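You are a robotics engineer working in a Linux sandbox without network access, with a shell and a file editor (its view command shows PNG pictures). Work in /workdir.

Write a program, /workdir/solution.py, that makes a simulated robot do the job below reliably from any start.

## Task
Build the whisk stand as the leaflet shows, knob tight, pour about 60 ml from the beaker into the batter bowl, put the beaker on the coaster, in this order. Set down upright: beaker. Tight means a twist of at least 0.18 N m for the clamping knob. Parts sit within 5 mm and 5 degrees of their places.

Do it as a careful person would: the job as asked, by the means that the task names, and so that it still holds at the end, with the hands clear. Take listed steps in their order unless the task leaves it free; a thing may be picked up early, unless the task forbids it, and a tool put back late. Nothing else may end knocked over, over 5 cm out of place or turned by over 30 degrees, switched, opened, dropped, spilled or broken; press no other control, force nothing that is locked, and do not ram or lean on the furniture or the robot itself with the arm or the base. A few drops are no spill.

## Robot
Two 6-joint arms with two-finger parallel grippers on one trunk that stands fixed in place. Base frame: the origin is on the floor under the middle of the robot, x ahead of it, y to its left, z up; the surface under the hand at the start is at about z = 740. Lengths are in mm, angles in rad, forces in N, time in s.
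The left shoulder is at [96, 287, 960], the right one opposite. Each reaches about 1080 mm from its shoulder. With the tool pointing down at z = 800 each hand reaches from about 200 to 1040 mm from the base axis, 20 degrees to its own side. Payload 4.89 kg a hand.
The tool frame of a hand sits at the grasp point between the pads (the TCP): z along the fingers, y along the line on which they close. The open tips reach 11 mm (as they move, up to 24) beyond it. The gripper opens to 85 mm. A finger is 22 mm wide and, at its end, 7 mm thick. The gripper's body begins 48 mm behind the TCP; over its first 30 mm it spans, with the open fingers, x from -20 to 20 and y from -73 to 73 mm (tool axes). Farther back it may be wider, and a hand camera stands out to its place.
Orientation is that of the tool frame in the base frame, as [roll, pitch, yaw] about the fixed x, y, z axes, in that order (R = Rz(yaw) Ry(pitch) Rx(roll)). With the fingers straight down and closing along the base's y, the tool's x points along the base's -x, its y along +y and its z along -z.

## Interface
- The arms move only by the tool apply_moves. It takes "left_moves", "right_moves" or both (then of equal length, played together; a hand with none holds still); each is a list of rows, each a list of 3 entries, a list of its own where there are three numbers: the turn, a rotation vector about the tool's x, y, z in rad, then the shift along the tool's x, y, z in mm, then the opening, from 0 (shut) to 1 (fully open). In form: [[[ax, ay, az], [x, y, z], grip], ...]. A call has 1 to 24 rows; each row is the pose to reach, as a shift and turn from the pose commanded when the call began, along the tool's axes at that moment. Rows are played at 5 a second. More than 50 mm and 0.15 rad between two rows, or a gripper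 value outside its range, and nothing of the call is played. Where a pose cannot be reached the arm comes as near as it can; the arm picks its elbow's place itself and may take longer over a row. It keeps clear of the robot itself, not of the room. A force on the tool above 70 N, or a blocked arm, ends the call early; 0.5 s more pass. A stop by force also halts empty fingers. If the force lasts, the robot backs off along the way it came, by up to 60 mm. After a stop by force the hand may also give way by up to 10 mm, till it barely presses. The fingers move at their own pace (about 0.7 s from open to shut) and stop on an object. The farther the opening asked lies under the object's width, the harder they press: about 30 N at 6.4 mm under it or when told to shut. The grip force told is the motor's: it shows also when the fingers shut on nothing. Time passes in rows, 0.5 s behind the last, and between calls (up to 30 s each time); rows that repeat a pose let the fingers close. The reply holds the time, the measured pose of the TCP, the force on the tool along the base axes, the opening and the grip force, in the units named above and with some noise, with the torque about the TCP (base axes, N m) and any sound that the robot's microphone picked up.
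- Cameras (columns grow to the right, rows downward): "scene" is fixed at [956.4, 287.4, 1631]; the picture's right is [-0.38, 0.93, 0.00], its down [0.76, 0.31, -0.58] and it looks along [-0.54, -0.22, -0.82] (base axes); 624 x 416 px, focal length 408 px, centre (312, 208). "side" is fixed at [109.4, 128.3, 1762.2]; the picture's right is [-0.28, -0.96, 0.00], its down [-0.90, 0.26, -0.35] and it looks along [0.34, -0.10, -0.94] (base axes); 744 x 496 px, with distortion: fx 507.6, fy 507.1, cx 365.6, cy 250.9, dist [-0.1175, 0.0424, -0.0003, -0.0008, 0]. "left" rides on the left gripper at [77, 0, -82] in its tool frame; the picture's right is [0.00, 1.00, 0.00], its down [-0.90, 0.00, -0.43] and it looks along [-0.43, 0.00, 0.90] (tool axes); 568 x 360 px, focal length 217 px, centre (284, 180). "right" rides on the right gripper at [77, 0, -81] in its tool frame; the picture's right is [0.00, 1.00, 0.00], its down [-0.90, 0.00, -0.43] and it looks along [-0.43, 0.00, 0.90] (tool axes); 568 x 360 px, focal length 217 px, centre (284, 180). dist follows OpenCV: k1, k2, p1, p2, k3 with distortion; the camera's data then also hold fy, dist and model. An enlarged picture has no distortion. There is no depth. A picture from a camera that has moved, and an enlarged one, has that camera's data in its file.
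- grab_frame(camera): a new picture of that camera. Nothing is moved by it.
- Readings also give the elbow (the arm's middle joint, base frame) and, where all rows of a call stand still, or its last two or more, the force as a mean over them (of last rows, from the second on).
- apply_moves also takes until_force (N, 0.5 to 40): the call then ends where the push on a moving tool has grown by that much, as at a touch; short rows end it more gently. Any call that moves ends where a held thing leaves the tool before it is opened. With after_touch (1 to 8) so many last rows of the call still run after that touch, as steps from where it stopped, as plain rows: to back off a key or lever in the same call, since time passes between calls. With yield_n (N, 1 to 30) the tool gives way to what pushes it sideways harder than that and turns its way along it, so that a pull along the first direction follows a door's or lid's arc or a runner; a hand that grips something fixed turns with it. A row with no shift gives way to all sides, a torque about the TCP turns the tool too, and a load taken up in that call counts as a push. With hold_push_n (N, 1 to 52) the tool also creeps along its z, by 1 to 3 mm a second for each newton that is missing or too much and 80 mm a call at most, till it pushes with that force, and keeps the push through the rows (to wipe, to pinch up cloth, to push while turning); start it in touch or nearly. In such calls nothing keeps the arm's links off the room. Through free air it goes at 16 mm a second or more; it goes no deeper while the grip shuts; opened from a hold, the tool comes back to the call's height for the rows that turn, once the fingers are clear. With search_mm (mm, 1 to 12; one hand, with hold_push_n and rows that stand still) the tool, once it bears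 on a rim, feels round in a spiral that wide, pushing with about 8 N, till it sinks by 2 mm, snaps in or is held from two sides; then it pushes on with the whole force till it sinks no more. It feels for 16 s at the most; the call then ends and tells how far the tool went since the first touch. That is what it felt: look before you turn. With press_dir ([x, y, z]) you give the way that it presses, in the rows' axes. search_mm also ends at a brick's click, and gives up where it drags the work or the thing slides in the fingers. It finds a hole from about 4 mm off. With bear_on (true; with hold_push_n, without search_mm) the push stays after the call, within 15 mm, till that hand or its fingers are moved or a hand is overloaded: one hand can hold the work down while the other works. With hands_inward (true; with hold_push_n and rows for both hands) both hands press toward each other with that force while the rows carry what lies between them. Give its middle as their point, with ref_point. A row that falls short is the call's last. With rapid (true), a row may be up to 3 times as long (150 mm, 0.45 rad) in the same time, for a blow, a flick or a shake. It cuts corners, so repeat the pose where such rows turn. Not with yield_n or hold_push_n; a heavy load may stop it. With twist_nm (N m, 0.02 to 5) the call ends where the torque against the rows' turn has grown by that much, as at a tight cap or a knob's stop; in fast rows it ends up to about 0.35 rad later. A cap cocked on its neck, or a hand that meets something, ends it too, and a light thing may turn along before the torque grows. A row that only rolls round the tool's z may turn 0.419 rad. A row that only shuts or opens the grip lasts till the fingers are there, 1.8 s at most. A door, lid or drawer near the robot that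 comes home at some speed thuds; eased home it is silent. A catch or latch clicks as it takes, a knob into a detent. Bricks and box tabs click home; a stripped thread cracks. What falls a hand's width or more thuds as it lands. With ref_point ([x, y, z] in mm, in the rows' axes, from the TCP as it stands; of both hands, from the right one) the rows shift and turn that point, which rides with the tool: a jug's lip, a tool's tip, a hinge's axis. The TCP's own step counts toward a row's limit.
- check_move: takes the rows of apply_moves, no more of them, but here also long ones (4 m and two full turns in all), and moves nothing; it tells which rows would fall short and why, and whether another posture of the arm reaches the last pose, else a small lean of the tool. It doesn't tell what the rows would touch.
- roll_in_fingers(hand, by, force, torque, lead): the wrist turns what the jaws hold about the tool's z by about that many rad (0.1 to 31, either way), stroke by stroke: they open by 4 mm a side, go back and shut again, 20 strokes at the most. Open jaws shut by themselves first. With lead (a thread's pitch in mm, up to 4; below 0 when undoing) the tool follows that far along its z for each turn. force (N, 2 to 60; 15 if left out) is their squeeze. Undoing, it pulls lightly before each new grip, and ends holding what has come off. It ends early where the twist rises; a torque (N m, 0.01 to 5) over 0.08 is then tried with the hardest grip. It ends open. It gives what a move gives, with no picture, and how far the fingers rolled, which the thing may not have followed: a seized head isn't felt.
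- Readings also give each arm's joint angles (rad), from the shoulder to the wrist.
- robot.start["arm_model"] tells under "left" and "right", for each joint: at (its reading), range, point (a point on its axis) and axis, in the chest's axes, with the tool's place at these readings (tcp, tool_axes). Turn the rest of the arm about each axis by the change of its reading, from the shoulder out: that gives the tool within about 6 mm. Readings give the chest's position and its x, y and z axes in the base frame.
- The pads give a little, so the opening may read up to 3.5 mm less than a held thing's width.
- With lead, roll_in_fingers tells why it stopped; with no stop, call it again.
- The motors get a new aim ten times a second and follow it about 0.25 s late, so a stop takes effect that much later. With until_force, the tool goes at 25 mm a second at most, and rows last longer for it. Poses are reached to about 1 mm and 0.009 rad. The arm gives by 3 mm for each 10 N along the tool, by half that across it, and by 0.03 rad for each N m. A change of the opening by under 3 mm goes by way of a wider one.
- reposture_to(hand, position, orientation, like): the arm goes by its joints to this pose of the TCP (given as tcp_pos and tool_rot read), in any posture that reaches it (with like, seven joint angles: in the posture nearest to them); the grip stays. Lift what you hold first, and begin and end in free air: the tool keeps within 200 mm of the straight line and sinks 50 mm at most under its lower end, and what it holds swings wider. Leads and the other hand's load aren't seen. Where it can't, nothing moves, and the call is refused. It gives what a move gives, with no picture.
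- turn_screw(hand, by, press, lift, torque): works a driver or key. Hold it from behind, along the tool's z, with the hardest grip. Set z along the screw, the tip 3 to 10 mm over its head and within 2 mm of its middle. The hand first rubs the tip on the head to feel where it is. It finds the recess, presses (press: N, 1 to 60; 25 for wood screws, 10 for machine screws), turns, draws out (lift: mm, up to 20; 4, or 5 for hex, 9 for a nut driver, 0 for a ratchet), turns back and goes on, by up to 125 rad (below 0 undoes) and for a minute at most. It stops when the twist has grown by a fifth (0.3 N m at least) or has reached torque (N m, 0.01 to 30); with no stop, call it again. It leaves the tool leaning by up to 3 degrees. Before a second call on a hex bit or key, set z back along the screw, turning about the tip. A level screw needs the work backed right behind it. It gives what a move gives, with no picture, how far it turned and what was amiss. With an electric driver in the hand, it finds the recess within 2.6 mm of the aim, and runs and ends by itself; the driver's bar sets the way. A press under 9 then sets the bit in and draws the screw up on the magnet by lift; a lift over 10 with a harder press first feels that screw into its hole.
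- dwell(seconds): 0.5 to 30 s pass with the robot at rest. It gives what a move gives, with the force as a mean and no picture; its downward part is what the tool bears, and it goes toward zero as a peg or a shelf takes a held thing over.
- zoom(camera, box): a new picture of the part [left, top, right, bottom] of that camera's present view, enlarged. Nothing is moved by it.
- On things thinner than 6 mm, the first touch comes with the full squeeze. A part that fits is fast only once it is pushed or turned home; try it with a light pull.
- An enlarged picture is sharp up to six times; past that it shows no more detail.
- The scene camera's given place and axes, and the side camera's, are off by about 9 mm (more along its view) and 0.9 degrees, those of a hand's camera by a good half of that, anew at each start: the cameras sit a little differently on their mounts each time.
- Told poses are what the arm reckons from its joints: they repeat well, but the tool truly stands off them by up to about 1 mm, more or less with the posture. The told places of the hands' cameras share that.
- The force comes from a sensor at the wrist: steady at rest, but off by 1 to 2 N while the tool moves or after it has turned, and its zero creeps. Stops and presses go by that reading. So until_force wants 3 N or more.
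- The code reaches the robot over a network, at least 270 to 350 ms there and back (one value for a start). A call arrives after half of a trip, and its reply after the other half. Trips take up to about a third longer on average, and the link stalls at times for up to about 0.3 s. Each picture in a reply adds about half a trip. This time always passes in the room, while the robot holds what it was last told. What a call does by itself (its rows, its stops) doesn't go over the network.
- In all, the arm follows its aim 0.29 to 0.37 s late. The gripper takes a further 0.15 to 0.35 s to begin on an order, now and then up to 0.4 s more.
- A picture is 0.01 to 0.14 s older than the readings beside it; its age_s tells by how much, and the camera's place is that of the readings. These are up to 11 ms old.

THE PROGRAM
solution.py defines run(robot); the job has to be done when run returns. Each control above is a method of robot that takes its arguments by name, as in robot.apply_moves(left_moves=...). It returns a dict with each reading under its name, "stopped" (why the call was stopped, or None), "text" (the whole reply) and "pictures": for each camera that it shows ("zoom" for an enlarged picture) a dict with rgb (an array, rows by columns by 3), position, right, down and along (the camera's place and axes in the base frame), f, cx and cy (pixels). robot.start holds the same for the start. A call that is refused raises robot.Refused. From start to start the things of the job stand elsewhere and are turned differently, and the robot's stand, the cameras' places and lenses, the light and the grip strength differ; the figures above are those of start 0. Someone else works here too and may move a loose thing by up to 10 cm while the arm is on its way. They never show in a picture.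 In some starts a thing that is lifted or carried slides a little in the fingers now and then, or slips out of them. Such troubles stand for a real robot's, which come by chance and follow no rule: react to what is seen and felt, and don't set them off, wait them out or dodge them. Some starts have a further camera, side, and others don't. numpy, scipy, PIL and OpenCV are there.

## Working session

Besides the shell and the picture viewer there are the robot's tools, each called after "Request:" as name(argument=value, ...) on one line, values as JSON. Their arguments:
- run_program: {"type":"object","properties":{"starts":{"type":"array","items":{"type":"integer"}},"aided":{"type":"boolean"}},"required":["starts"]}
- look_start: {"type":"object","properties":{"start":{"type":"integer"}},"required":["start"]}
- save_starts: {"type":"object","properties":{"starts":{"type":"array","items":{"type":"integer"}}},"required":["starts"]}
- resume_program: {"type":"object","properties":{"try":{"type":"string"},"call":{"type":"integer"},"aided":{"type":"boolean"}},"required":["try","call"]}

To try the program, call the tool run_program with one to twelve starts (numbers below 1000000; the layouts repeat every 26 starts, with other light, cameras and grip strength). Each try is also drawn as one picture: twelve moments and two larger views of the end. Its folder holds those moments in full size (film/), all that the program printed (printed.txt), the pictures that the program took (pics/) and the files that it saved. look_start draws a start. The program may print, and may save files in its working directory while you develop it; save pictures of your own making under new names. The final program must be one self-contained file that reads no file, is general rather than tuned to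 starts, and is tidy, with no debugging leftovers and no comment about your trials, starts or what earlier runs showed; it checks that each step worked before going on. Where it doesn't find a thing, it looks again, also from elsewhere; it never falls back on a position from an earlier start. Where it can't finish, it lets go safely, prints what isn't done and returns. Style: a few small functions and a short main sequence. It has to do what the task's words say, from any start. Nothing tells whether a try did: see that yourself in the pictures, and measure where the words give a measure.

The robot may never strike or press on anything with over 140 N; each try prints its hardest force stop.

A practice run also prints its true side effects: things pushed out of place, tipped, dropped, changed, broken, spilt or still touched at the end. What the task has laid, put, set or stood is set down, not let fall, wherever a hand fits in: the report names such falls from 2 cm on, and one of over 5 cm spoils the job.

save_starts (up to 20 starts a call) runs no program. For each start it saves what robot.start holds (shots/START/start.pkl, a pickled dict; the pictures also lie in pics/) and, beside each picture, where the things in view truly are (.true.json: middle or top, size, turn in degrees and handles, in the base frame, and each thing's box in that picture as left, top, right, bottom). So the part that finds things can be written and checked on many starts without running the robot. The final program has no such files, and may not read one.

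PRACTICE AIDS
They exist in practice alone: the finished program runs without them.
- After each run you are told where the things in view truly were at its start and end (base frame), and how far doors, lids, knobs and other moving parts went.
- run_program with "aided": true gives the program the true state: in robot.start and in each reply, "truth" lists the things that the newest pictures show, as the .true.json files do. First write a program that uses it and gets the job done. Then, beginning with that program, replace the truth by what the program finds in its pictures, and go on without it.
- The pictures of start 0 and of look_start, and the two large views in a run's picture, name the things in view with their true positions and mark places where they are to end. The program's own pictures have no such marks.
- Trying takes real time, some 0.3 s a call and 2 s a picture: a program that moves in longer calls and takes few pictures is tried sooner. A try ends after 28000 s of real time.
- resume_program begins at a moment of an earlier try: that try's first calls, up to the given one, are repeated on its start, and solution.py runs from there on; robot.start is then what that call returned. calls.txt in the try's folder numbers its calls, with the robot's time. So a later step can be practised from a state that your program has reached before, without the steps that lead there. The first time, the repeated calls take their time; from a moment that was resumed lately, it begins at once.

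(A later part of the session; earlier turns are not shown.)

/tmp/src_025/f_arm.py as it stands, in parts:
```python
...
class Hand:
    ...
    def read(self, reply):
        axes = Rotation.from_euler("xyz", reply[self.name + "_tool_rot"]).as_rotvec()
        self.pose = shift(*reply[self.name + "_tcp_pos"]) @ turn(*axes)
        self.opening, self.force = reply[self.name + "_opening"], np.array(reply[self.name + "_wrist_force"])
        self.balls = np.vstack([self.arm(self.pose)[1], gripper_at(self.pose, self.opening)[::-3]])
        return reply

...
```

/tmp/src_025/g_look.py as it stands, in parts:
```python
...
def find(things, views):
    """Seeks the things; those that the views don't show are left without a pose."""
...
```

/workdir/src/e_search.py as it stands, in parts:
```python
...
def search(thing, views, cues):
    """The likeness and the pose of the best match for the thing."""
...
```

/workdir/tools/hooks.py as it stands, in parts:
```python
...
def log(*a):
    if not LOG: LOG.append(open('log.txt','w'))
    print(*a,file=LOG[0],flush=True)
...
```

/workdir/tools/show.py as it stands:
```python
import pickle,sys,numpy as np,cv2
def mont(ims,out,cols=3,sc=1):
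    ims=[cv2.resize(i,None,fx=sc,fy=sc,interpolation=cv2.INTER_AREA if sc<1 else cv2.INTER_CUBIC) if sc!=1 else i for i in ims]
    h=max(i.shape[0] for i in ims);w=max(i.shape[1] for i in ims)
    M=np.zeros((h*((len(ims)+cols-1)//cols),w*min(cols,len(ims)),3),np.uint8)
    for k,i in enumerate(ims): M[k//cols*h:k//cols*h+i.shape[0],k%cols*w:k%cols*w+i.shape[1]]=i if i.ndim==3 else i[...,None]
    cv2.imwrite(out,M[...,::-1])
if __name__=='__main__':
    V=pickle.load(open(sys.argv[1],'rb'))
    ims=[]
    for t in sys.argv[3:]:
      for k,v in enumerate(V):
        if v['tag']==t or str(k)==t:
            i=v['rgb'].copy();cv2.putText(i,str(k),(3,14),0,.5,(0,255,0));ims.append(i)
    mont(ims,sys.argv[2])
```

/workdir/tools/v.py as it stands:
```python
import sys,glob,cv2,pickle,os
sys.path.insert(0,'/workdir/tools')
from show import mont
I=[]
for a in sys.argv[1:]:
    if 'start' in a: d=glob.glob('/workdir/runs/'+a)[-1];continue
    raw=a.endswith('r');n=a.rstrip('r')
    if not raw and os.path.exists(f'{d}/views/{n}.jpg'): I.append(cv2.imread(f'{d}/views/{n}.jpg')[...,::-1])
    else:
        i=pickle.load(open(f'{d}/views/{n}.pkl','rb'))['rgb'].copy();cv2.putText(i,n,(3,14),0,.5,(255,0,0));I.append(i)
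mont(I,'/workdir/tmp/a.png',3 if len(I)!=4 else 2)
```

View /workdir/tmp/a.png

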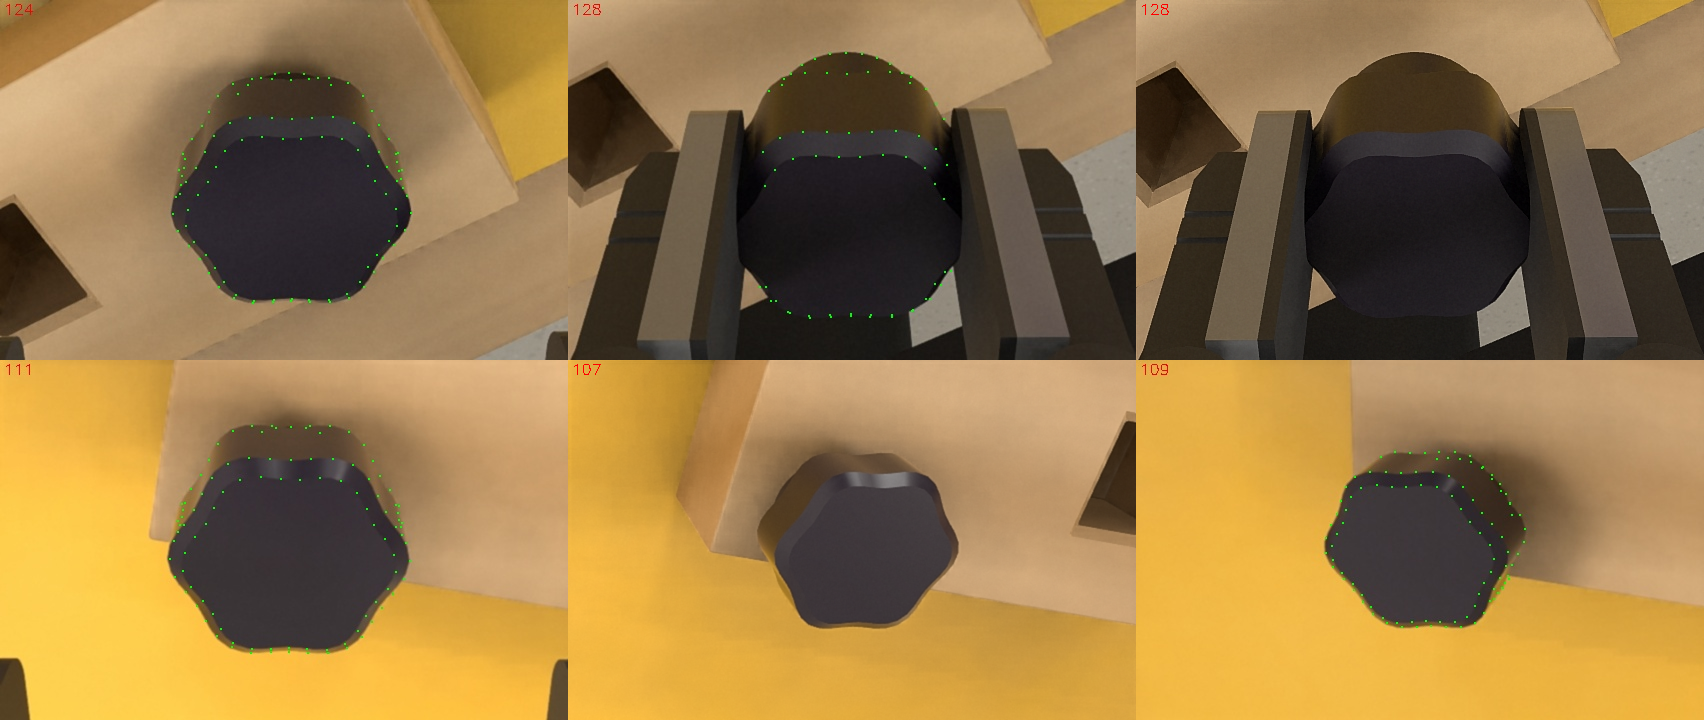

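```bash
cd /workdir && grep -c search_mm runs/02[45]*/log.txt | tr '\n' ' '; echo; python3 - <<'E'
import glob,re,collections
D=collections.defaultdict(list)
for f in sorted(glob.glob('runs/02[45]*/log.txt')):
    L=open(f).read().splitlines();low=[];base=''
    for i,l in enumerate(L):
        if l.startswith('>> lower'): low.append(l.split()[-1])
        if 'search_mm' in l: low.append('S')
        if l.startswith('   fit') and '>> check_hold' in L[i-1]: base=re.search(r'like (\S+)',l)[1]+' '+re.search(r'err (\[.*?\])',l)[1]
        if l.startswith('>> check_seat') or l.startswith('!! check_seat'):
            k=[j for j in range(i) if L[j].startswith('   fit')][-1];n=re.search(r'fit (.*?) v\[',L[k])[1]
            D[n].append(f"{f[5:-8]:12} base {base:28} low {' '.join(low):14} {re.search(r'like (....)',L[k])[1]} {L[k][L[k].index('err'):L[k].index('yaw')]:40} {l[l.find('miss'):]}");low=[]
for k,v in D.items(): print(k);print('\n'.join(re.sub(' +',' ',x) for x in v))
E
```

```text
runs/024_start1/log.txt:0 runs/024_start14/log.txt:0 runs/024_start2/log.txt:1 runs/024_start5/log.txt:0 runs/025_start13/log.txt:0 runs/025_start16/log.txt:0 runs/025_start17/log.txt:0 runs/025_start19/log.txt:1 runs/025_start2/log.txt:0 runs/025_start3/log.txt:1 runs/025_start6/log.txt:0 runs/025_start9/log.txt:1 
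column
024_start1 base 0.77 [ 0.53 -0.17 -0.54] low -0.4 0.43 err [-0.08 0.19 -0.79] tilt 0.0/0 miss [-0.07 0.18 -0.14]
024_start14 base 0.31 [ 1.05 0.36 -1.02] low 0.8 0.39 err [1.08 0.89 0.63] tilt 0.0/0 miss [-0.27 0.52 0.66]
024_start2 base 0.77 [-0.22 -2.07 0.08] low -0.7 0.40 err [-0.43 -1.13 -0.03] tilt 0.0/0 miss [-0.31 -0.08 -0.12]
024_start5 base 0.75 [-0.46 0.58 0. ] low 1.2 0.37 err [-0.5 0.28 0.26] tilt 0.0/0 miss [-0.06 -0.31 0.36]
025_start13 base 0.65 [ 2.52 -0.19 0.47] low 4.7 0.56 err [ 1.02 -1.53 -0.32] tilt 0.0/0 miss [-0.24 -0.54 -0.45]
025_start16 base 0.75 [ 0.64 -0.26 0.08] low -1.2 0.33 err [ 0.57 -1.04 -0.43] tilt 0.0/0 miss [-0.14 -0.79 -0.47]
025_start17 base 0.67 [ 0.72 -0.6 -0.58] low 0.5 0.37 err [-0.46 0.5 0.55] tilt 0.0/0 miss [-0.68 0.08 1.15]
025_start19 base 0.60 [-0.42 1.21 -0.09] low 12.0 S -0.6 0.54 err [-0.56 1.4 -1.13] tilt 0.0/0 miss [-0.1 0.07 -0.89]
025_start2 base 0.77 [-0.16 -2.06 0.15] low -0.4 0.40 err [-0.01 -1.11 0.18] tilt 0.0/0 miss [ 0.06 -0.08 0.08]
025_start3 base 0.64 [-0.13 -0.37 -0.16] low 30.7 S -2.2 0.37 err [ 0.1 -0.9 -0.84] tilt 0.0/0 miss [ 0.11 -0.41 -0.57]
025_start6 base 0.63 [ 0.2 -0.1 -0.27] low 0.1 0.57 err [ 0.58 1.14 -0.69] tilt 0.0/0 miss [ 0.57 0.21 -0.37]
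025_start9 base 0.25 [-3.16 1.37 0.15] low 34.7 S -0.9 0.60 err [-0.9 0.5 -2.25] tilt 0.0/0 miss [ 3.35 -1.9 -2.3 ]
bowl
024_start1 base 0.40 [ 2.14 1.43 -1.55] low -0.1 0.71 err [ 0.19 -0.07 0.69] tilt 0.5/0 miss [0. 0. 0.]
024_start14 base 0.37 [ 0.02 -0.13 -0.73] low -0.9 0.73 err [ 0.39 -0.08 0.07] tilt 0.0/0 miss [ 1.67 -0.15 0. ]
024_start2 base 0.38 [-1.11 -2.34 0.3 ] low 0.4 0.63 err [-0.63 -0.78 0.04] tilt 0.0/0 miss [ 1.43 -0.61 0. ]
024_start5 base 0.44 [ 0.21 0.02 -0.26] low -1.0 0.59 err [ 0.13 0.48 -0.44] tilt 0.0/0 miss [1.09 1.26 0. ]
025_start13 base 0.60 [0.56 1.4 0.23] low 1.2 0.73 err [-0.21 0.25 -0.17] tilt 0.0/0 miss [-0.27 0.59 -0.23]
025_start16 base 0.60 [-0.75 -0.67 0.12] low 2.0 0.67 err [-0.61 -0.41 1.13] tilt 0.0/0 miss [-0.72 0.08 1.27]
025_start17 base 0.58 [ 0.34 -1.15 -0.46] low 0.2 0.67 err [ 0.01 -0.39 -0. ] tilt 0.0/0 miss [-0.55 -0.4 0.8 ]
025_start19 base 0.64 [ 0.46 -0.22 -0.09] low -0.1 0.78 err [1.13 0.64 0.38] tilt 0.0/0 miss [ 1.19 -0.31 0.65]
025_start2 base 0.64 [-0.06 -1.87 0.32] low 5.1 0.70 err [-0.33 -0.89 1.05] tilt 0.0/0 miss [-0.18 -1.2 0.9 ]
025_start3 base 0.58 [ 0.88 -1.04 -0.15] low -1.6 0.72 err [ 0.98 -0.44 0.14] tilt 0.0/0 miss [1.22 0.23 0.53]
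025_start6 base 0.66 [ 0.05 -0.55 -0.31] low 0.3 0.70 err [0.57 0.56 0.15] tilt 0.0/0 miss [ 1.68 -0.08 0.61]
025_start9 base 0.63 [ 0.8 -0.75 0.14] low 1.1 0.67 err [ 0.47 -0.1 0.52] tilt 0.0/0 miss [-0.13 -0.54 0.58]
holder arm
024_start1 base 0.32 [ 0.04 -0.6 -1. ] low 0.9 0.54 err [ 1.17 -0.36 0.48] tilt 0.0/3 miss [ 1.64 1.31 -1.52]
024_start14 base 0.43 [ 1.45 -0.21 0.59] low -0.1 0.47 err [1.27 0.33 4.17] tilt 0.0/3 miss [-0.13 0.49 0.58]
024_start2 base 0.39 [ 0.14 -0.53 -0.06] low 0.9 0.58 err [-0. 0.46 4.12] tilt 0.0/3 miss [-0.53 1.89 1.18]
024_start5 base 0.34 [-0.27 0.37 0.04] low -0.1 0.44 err [0.07 1.43 2.95] tilt 0.0/3 miss [ 0.55 1.96 -0.09]
025_start13 base 0.40 [ 0.82 -0.63 -0.34] low 0.0 0.60 err [-0.47 -0.38 4.11] tilt 0.0/3 miss [-0.66 -1.96 0.45]
025_start16 base 0.37 [-0.47 0.01 -0.42] low 0.3 0.57 err [-1.62 0.08 -2.44] tilt 0.0/3 f
025_start16 base 0.33 [-0.03 -0.41 -0.44] low 0.4 0.43 err [0.25 1.21 2.2 ] tilt 0.0/3 miss [ 0.68 2.48 -0.36]
025_start17 base 0.33 [-0.67 -0.98 0.58] low -1.3 0.46 err [-0.72 -0.78 2.44] tilt 0.0/3 miss [ 0.17 2.03 -1.15]
025_start19 base 0.32 [-0.2 -0.12 -0.99] low 0.6 0.56 err [0.13 1.17 4.45] tilt 0.0/4 miss [-0.28 2.29 1.44]
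025_start2 base 0.38 [-0.6 -0.43 0.14] low -0.1 0.58 err [-0.01 0.57 4.25] tilt 0.0/3 miss [0.13 1.94 1.11]
025_start3 base 0.33 [ 1.02 -0.79 -0.15] low 0.1 0.58 err [ 1.85 -0.08 3.89] tilt 0.0/3 miss [0.7 1.97 0.03]
025_start6 base 0.41 [-0.93 0.85 -0.73] low 0.4 0.43 err [0.14 0.35 2.94] tilt 0.0/3 miss [ 0.81 1.43 -0.33]
025_start9 base 0.47 [ 0.26 -0.33 0.01] low -0.1 0.45 err [-0.44 -0.13 4.08] tilt 0.0/3 miss [0.12 1.17 1.07]
knob
024_start1 base 0.32 [-0.06 0.47 -0.8 ] low 8.2 0.47 err [0.33 0.91 1.1 ] tilt 0.0/0 miss [ 0.28 -0.52 1.4 ]
024_start14 base 0.36 [1.22 0.49 0.58] low 8.0 0.35 err [0.76 0.57 0.58] tilt 0.0/0 miss [-0.48 0.1 -0.5 ]
024_start2 base 0.30 [ 0.25 -0.09 -0.25] low 8.7 0.47 err [-0.49 0.06 1.21] tilt 0.0/0 miss [-0.86 -0.81 0.96]
024_start5 base 0.35 [0.27 0.73 0.04] low 8.3 0.35 err [0.18 0.46 0.82] tilt 0.0/0 miss [-0.19 -1.34 0.28]
025_start16 base 0.30 [-0.37 0.13 -0.53] low 8.9 0.51 err [-0.95 -0.07 1.15] tilt 0.0/1 miss [-0.82 0.78 1.18]
025_start17 base 0.29 [0.37 1.09 0.58] low 6.7 0.56 err [ 0.06 -0.2 0.42] tilt 0.0/0 miss [-0.4 -1.38 -0.66]
025_start2 base 0.32 [ 0.45 -0.08 0.14] low 7.9 0.61 err [-0.41 -0.13 0.94] tilt 0.0/0 miss [-0.93 -1.01 0.3 ]
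025_start3 base 0.43 [-1.2 0.96 -0.16] low 7.2 0.42 err [-0.66 -0.22 1.14] tilt 0.0/0 miss [-0.56 -1.28 -0.2 ]
025_start6 base 0.28 [ 0.54 3.01 -0.65] low 8.1 0.58 err [-0.06 0.18 1.25] tilt 0.0/0 miss [-0.71 -2.93 0.4 ]
025_start9 base 0.33 [0.67 0.64 0.07] low 7.3 0.48 err [-0.46 -0.66 1.02] tilt 0.0/0 miss [-0.15 -1.42 0.45]
whisk
024_start1 base 0.53 [ 0.31 0.16 -1.22] low 0.9 0.57 err [-1.17 1.08 0.3 ] tilt 0.0/1 miss [-0.22 0.92 0.53]
024_start14 base 0.56 [-0.31 -1.36 1.93] low -2.2 0.56 err [0.78 0.2 0.04] tilt 0.0/1 miss [ 0.92 1.46 -2.89]
024_start2 base 0.60 [-0.25 -0.76 2.11] low -0.8 0.57 err [-0.07 0.29 1.85] tilt 0.0/1 miss [ 0.71 0.94 -1.25]
024_start5 base 0.61 [-1.34 -0.5 0.71] low -0.9 0.52 err [-0.73 0.21 0.58] tilt 0.0/1 miss [ 0.67 1.61 -1.12]
025_start16 base 0.65 [ 1.21 -0.65 0.12] low -0.9 0.57 err [0.77 0.53 0.41] tilt 0.0/1 miss [ 1.03 0.08 -0.69]
025_start17 base 0.56 [-0.57 0.33 0.2 ] low -0.4 0.51 err [-0.15 0.45 0.26] tilt 0.0/1 miss [ 1.12 1.06 -1.02]
025_start2 base 0.46 [ 0.3 -0. 2.21] low -1.9 0.70 err [ 0.3 -0.04 1.26] tilt 0.0/1 miss [ 0.21 0.87 -1.96]
025_start3 base 0.73 [0.05 0.76 0.82] low -1.4 0.63 err [0.08 0.71 1.05] tilt 0.0/1 miss [ 1.04 0.69 -1.76]
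025_start6 base 0.37 [-0.65 0.43 -0.07] low 0.3 0.62 err [0.24 1.94 1.25] tilt 0.0/1 miss [ 2.48 2.42 -0.68]
025_start9 base 0.41 [-1.8 -3.04 2.03] low -1.4 0.54 err [-1.68 -0.37 0.2 ] tilt 0.0/1 f
025_start9 base 0.59 [1.23 0.99 1.98] low -2.0 0.61 err [1.2 1.22 0.87] tilt 0.0/1 miss [ 0.59 0.09 -1.95]
motor
024_start1 base 0.68 [-0.84 0.7 0.51] low 1.6 1.0 0.59 err [-0.02 0.26 1.47] tilt 0.0/1 miss [-0.08 1.58 0.96]
024_start14 base 0.71 [ 1.09 1.41 -0.13] low 1.1 0.3 0.65 err [ 0.86 -0.03 0.5 ] tilt 0.0/1 miss [-0.13 1.59 0.63]
024_start5 base 0.63 [-1.2 2.07 0.57] low 0.8 -2.4 0.52 err [-1.07 1.83 0.78] tilt 0.0/1 miss [1.23 2.77 0.21]
025_start16 base 0.43 [-0.58 -0.24 0.24] low 0.0 0.0 0.51 err [ 0.75 -0.63 0.08] tilt 0.0/1 miss [ 0.31 2.46 -0.16]
025_start17 base 0.57 [-1.43 -2. 0.12] low 0.0 0.0 0.50 err [-0.24 -1.94 -0.81] tilt 0.0/1 miss [ 0.1 2.05 -0.92]
025_start2 base 0.59 [-0.55 -0.95 1.16] low 0.0 0.0 0.56 err [ 0.38 -1.09 -0.08] tilt 0.0/1 miss [-0.08 1.77 -1.24]
025_start3 base 0.58 [-1.28 1.19 1.1 ] low 0.0 0.0 0.54 err [-1.37 0.06 0.96] tilt 0.0/1 miss [-1.09 1.75 -0.14]
025_start6 base 0.64 [-1.47 1.4 1.23] low 0.0 0.0 0.56 err [-0.99 0.18 0.98] tilt 0.0/1 miss [-0.43 0.82 -0.26]
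025_start9 base 0.65 [-0.58 -0.43 0.82] low 0.0 0.0 0.60 err [-1.23 -0.73 0.47] tilt 0.0/1 miss [-0.66 0.5 -0.35]
battery
024_start1 base 0.64 [ 0.88 -0.86 1.75] low 1.8 -2.1 0.57 err [ 0.63 -0.86 1.12] tilt 0.0/1 miss [-0.33 1.92 -1.13]
024_start14 base 0.59 [ 0.7 -0.17 0.75] low 3.9 -1.6 0.58 err [ 0.19 -0.58 0.75] tilt 0.0/1 miss [ 0.3 1.5 -0.5]
024_start5 base 0.59 [-0.59 1.07 1.01] low 3.9 -3.1 0.62 err [-0.78 0.22 2.01] tilt 0.0/1 miss [-0.29 0.07 0.5 ]
025_start16 base 0.66 [ 1.35 -0.49 2.21] low 1.4 0.0 0.62 err [ 1.54 -0.15 1.29] tilt 0.0/1 miss [-0. 1.12 -1.41]
025_start17 base 0.66 [ 2.07 -2.69 1.79] low 2.3 0.0 0.55 err [ 1.34 -1.83 0.42] tilt 0.0/1 miss [ 1.03 1.64 -1.87]
025_start2 base 0.60 [ 1.66 -0.19 0.15] low 4.5 0.0 0.58 err [ 2.33 -0.24 1.05] tilt 0.0/1 miss [0.51 0.66 0.41]
025_start3 base 0.51 [ 0.15 -0.16 1.11] low 3.8 0.0 0.57 err [-0.18 -0.4 0.58] tilt 0.0/1 miss [ 0.62 0.73 -0.03]
025_start6 base 0.57 [-0.05 0.7 1.07] low 5.2 0.0 0.59 err [-0.08 0.46 1.29] tilt 0.0/1 miss [-0.14 0.74 0.72]
025_start9 base 0.58 [-0.69 0.58 2.11] low 1.7 0.0 0.59 err [-0.77 0.47 1.58] tilt 0.0/0 miss [-0.2 0.64 -1.03]
beaker
024_start1 base 0.47 [-0.25 -1.1 0.19] low 1.3 0.57 err [ 0. -2.46 1.28] tilt 0.0/0 miss [-1.92 -3.41 1.58]
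024_start14 base 0.48 [ 0.65 -0.02 0.62] low 1.5 0.53 err [ 1.22 -1.01 1.51] tilt 0.0/0 miss [ 0.36 -0.07 1.39]
024_start5 base 0.44 [ 0.68 1.73 -0.82] low 4.3 0.54 err [-1.95 -0.94 1.34] tilt 0.0/0 miss [1.63 1.19 1.66]
025_start16 base 0.37 [ 0.4 0.47 -0.2 ] low 1.8 0.58 err [-0.28 -0.97 1.94] tilt 0.0/0 miss [-0.44 -0.3 1.63]
025_start17 base 0.48 [ 0.53 -3.7 -1.1 ] low 1.9 0.52 err [ 0.99 -3.58 0.45] tilt 0.0/0 miss [-0.84 -1.91 1.05]
025_start2 base 0.45 [ 0.82 -0.81 -0.01] low 1.0 0.56 err [ 0.98 -1.1 1.11] tilt 0.0/0 miss [-0.59 -0.62 0.63]
025_start3 base 0.49 [-0.87 -0.58 -0.15] low 1.9 0.57 err [-0.12 -0.86 1.14] tilt 0.0/0 miss [-0.54 -1.28 1.79]
025_start6 base 0.51 [ 0.8 -1.92 0.15] low 1.2 0.57 err [ 0.64 -1.52 0.36] tilt 0.0/0 miss [ 0.23 -1.63 0.72]
```

```bash
cd /workdir && for r in 9 3 19; do grep -B12 -m1 search_mm runs/025_start$r/log.txt | grep "fit\|search" | sed -e 's/  */ /g' | cut -c1-200; echo; done
```

```text
 fit column v[57] like 0.58 moved [-0.24 0.17 0.31 -0. -0.19 -0.05] at [518.09 -80.8 831.38] err [ 0.07 -0.01 -1.62] tilt 0.2/1 yaw -88.4/-179.0
 fit column v[57] like 0.65 moved [-1.03 0.41 1.23 -0.58 -1.65 0.03] at [517.76 -80.1 830.4 ] err [-0.12 -1.21 -2.63] tilt 1.6/1 yaw -88.9/-179.0
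 fit foot v[58] like 0.25 moved [-3.76 2.3 -0.1 0.07 0. -0.35] at [561.84 58.4 748.15] err [-3.16 1.37 0.15] tilt 0.1/0 yaw -88.7/-88.0
 fit column v[60] like 0.59 moved [-0.08 0.51 0.23 0.01 -0.23 -0.03] at [563.12 -28.62 824.59] err [-0.58 -0.59 -1.41] tilt 0.2/1 yaw -88.9/-180.0
 fit column v[60] like 0.64 moved [-0.74 0.71 0.76 -0.59 -1.59 0. ] at [562.78 -27.66 823.82] err [-0.74 -1.41 -2.2 ] tilt 1.4/1 yaw -89.5/-180.0
#63 194s apply r n=2 g=0 {'hold_push_n': 10, 'search_mm': 5, 'press_dir': [-0.97, 0.0, 0.26]} p=[566.8, -10.2, 823.2] F=[-0.8, -0.2, 1.3] M=[-0.04, -0.06, 0.1] op=20.2 the right tool went since the fi

 fit column v[41] like 0.42 moved [-0.03 -0.73 -0.05 0.11 0.02 -0. ] at [ 563.15 -117.71 832.54] err [-0.85 -3.81 -4.46] tilt 0.1/1 yaw -101.9/-101.0
 fit column v[41] like 0.55 moved [ 2.87 -1.4 -2.33 -0.27 -1. -0.72] at [ 563.51 -117.17 834.87] err [-0.7 -1.87 -2.15] tilt 1.0/1 yaw -101.2/-101.0
 fit foot v[42] like 0.64 moved [-0.11 -0.11 -0.22 0.07 -0.04 0.05] at [540.88 -33.34 747.84] err [-0.13 -0.37 -0.16] tilt 0.1/0 yaw -101.9/-102.0
 fit column v[44] like 0.56 moved [0.09 0.03 0.08 0. 0.1 0. ] at [ 523.57 -118.01 824.42] err [-0.77 -1.12 -2.58] tilt 0.3/0 yaw -102.2/-102.0
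 fit column v[44] like 0.57 moved [ 0.5 0.04 0.44 0.01 -0.11 0. ] at [ 523.55 -118.08 824.06] err [-0.72 -0.93 -2.94] tilt 0.2/0 yaw -102.2/-102.0
#47 168s apply r n=2 g=0 {'hold_push_n': 10, 'search_mm': 5, 'press_dir': [0.01, -0.0, 1.0]} p=[522.3, -119.4, 910.8] F=[1.1, 3.7, 7.3] M=[0.25, -0.01, 0.11] op=14.0 the right tool went since the firs

 fit column v[41] like 0.34 moved [-0.25 -0.06 -0.13 -0.04 -0.05 0.09] at [ 553.79 -182.77 832.19] err [0.62 3.14 1.19] tilt 0.1/1 yaw -92.6/178.0
 fit column v[41] like 0.66 moved [-1.12 -0.4 4.48 -0.25 -1. -0.03] at [ 553.21 -188.47 830.64] err [ 0.09 -1.31 -0.37] tilt 0.9/1 yaw -92.3/178.0
 fit foot v[42] like 0.60 moved [-0.17 0.93 -0.14 0.1 -0.01 -0.19] at [517.58 -94.74 747.91] err [-0.42 1.21 -0.09] tilt 0.1/0 yaw -92.7/-93.0
 fit column v[44] like 0.69 moved [ 0.21 -0.1 -0. 0.01 0.09 -0.02] at [ 514.33 -181.73 824.34] err [-0.1 -1.35 -0.67] tilt 0.4/1 yaw -92.8/177.0
 fit column v[44] like 0.69 moved [ 0.21 -0.09 -0.29 -0.01 0.56 -0.02] at [ 514.4 -180.83 824.45] err [-0.08 -1.06 -0.56] tilt 0.4/1 yaw -92.7/177.0
#47 151s apply r n=2 g=0 {'hold_push_n': 10, 'search_mm': 5, 'press_dir': [0.86, -0.0, 0.51]} p=[514.8, -159.5, 854.1] F=[0.0, -0.2, 1.6] M=[0.13, -0.05, 0.06] op=20.1 the right tool went since the fi
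```

```bash
cd /workdir && grep -B8 "lower.*8.1" runs/025_start6/log.txt | grep "fit column" | cut -c1-40;  python3 tools/v.py 025_start9 58 60 025_start3 42 44 025_start19 44 025_start6 $(grep -B8 "lower.*8.1" runs/025_start6/log.txt | grep "fit column" | sed 's/.*v\[\([0-9]*\)\].*/\1/')
```

```text
   fit column v[128] like 0.28 moved [ 1
```

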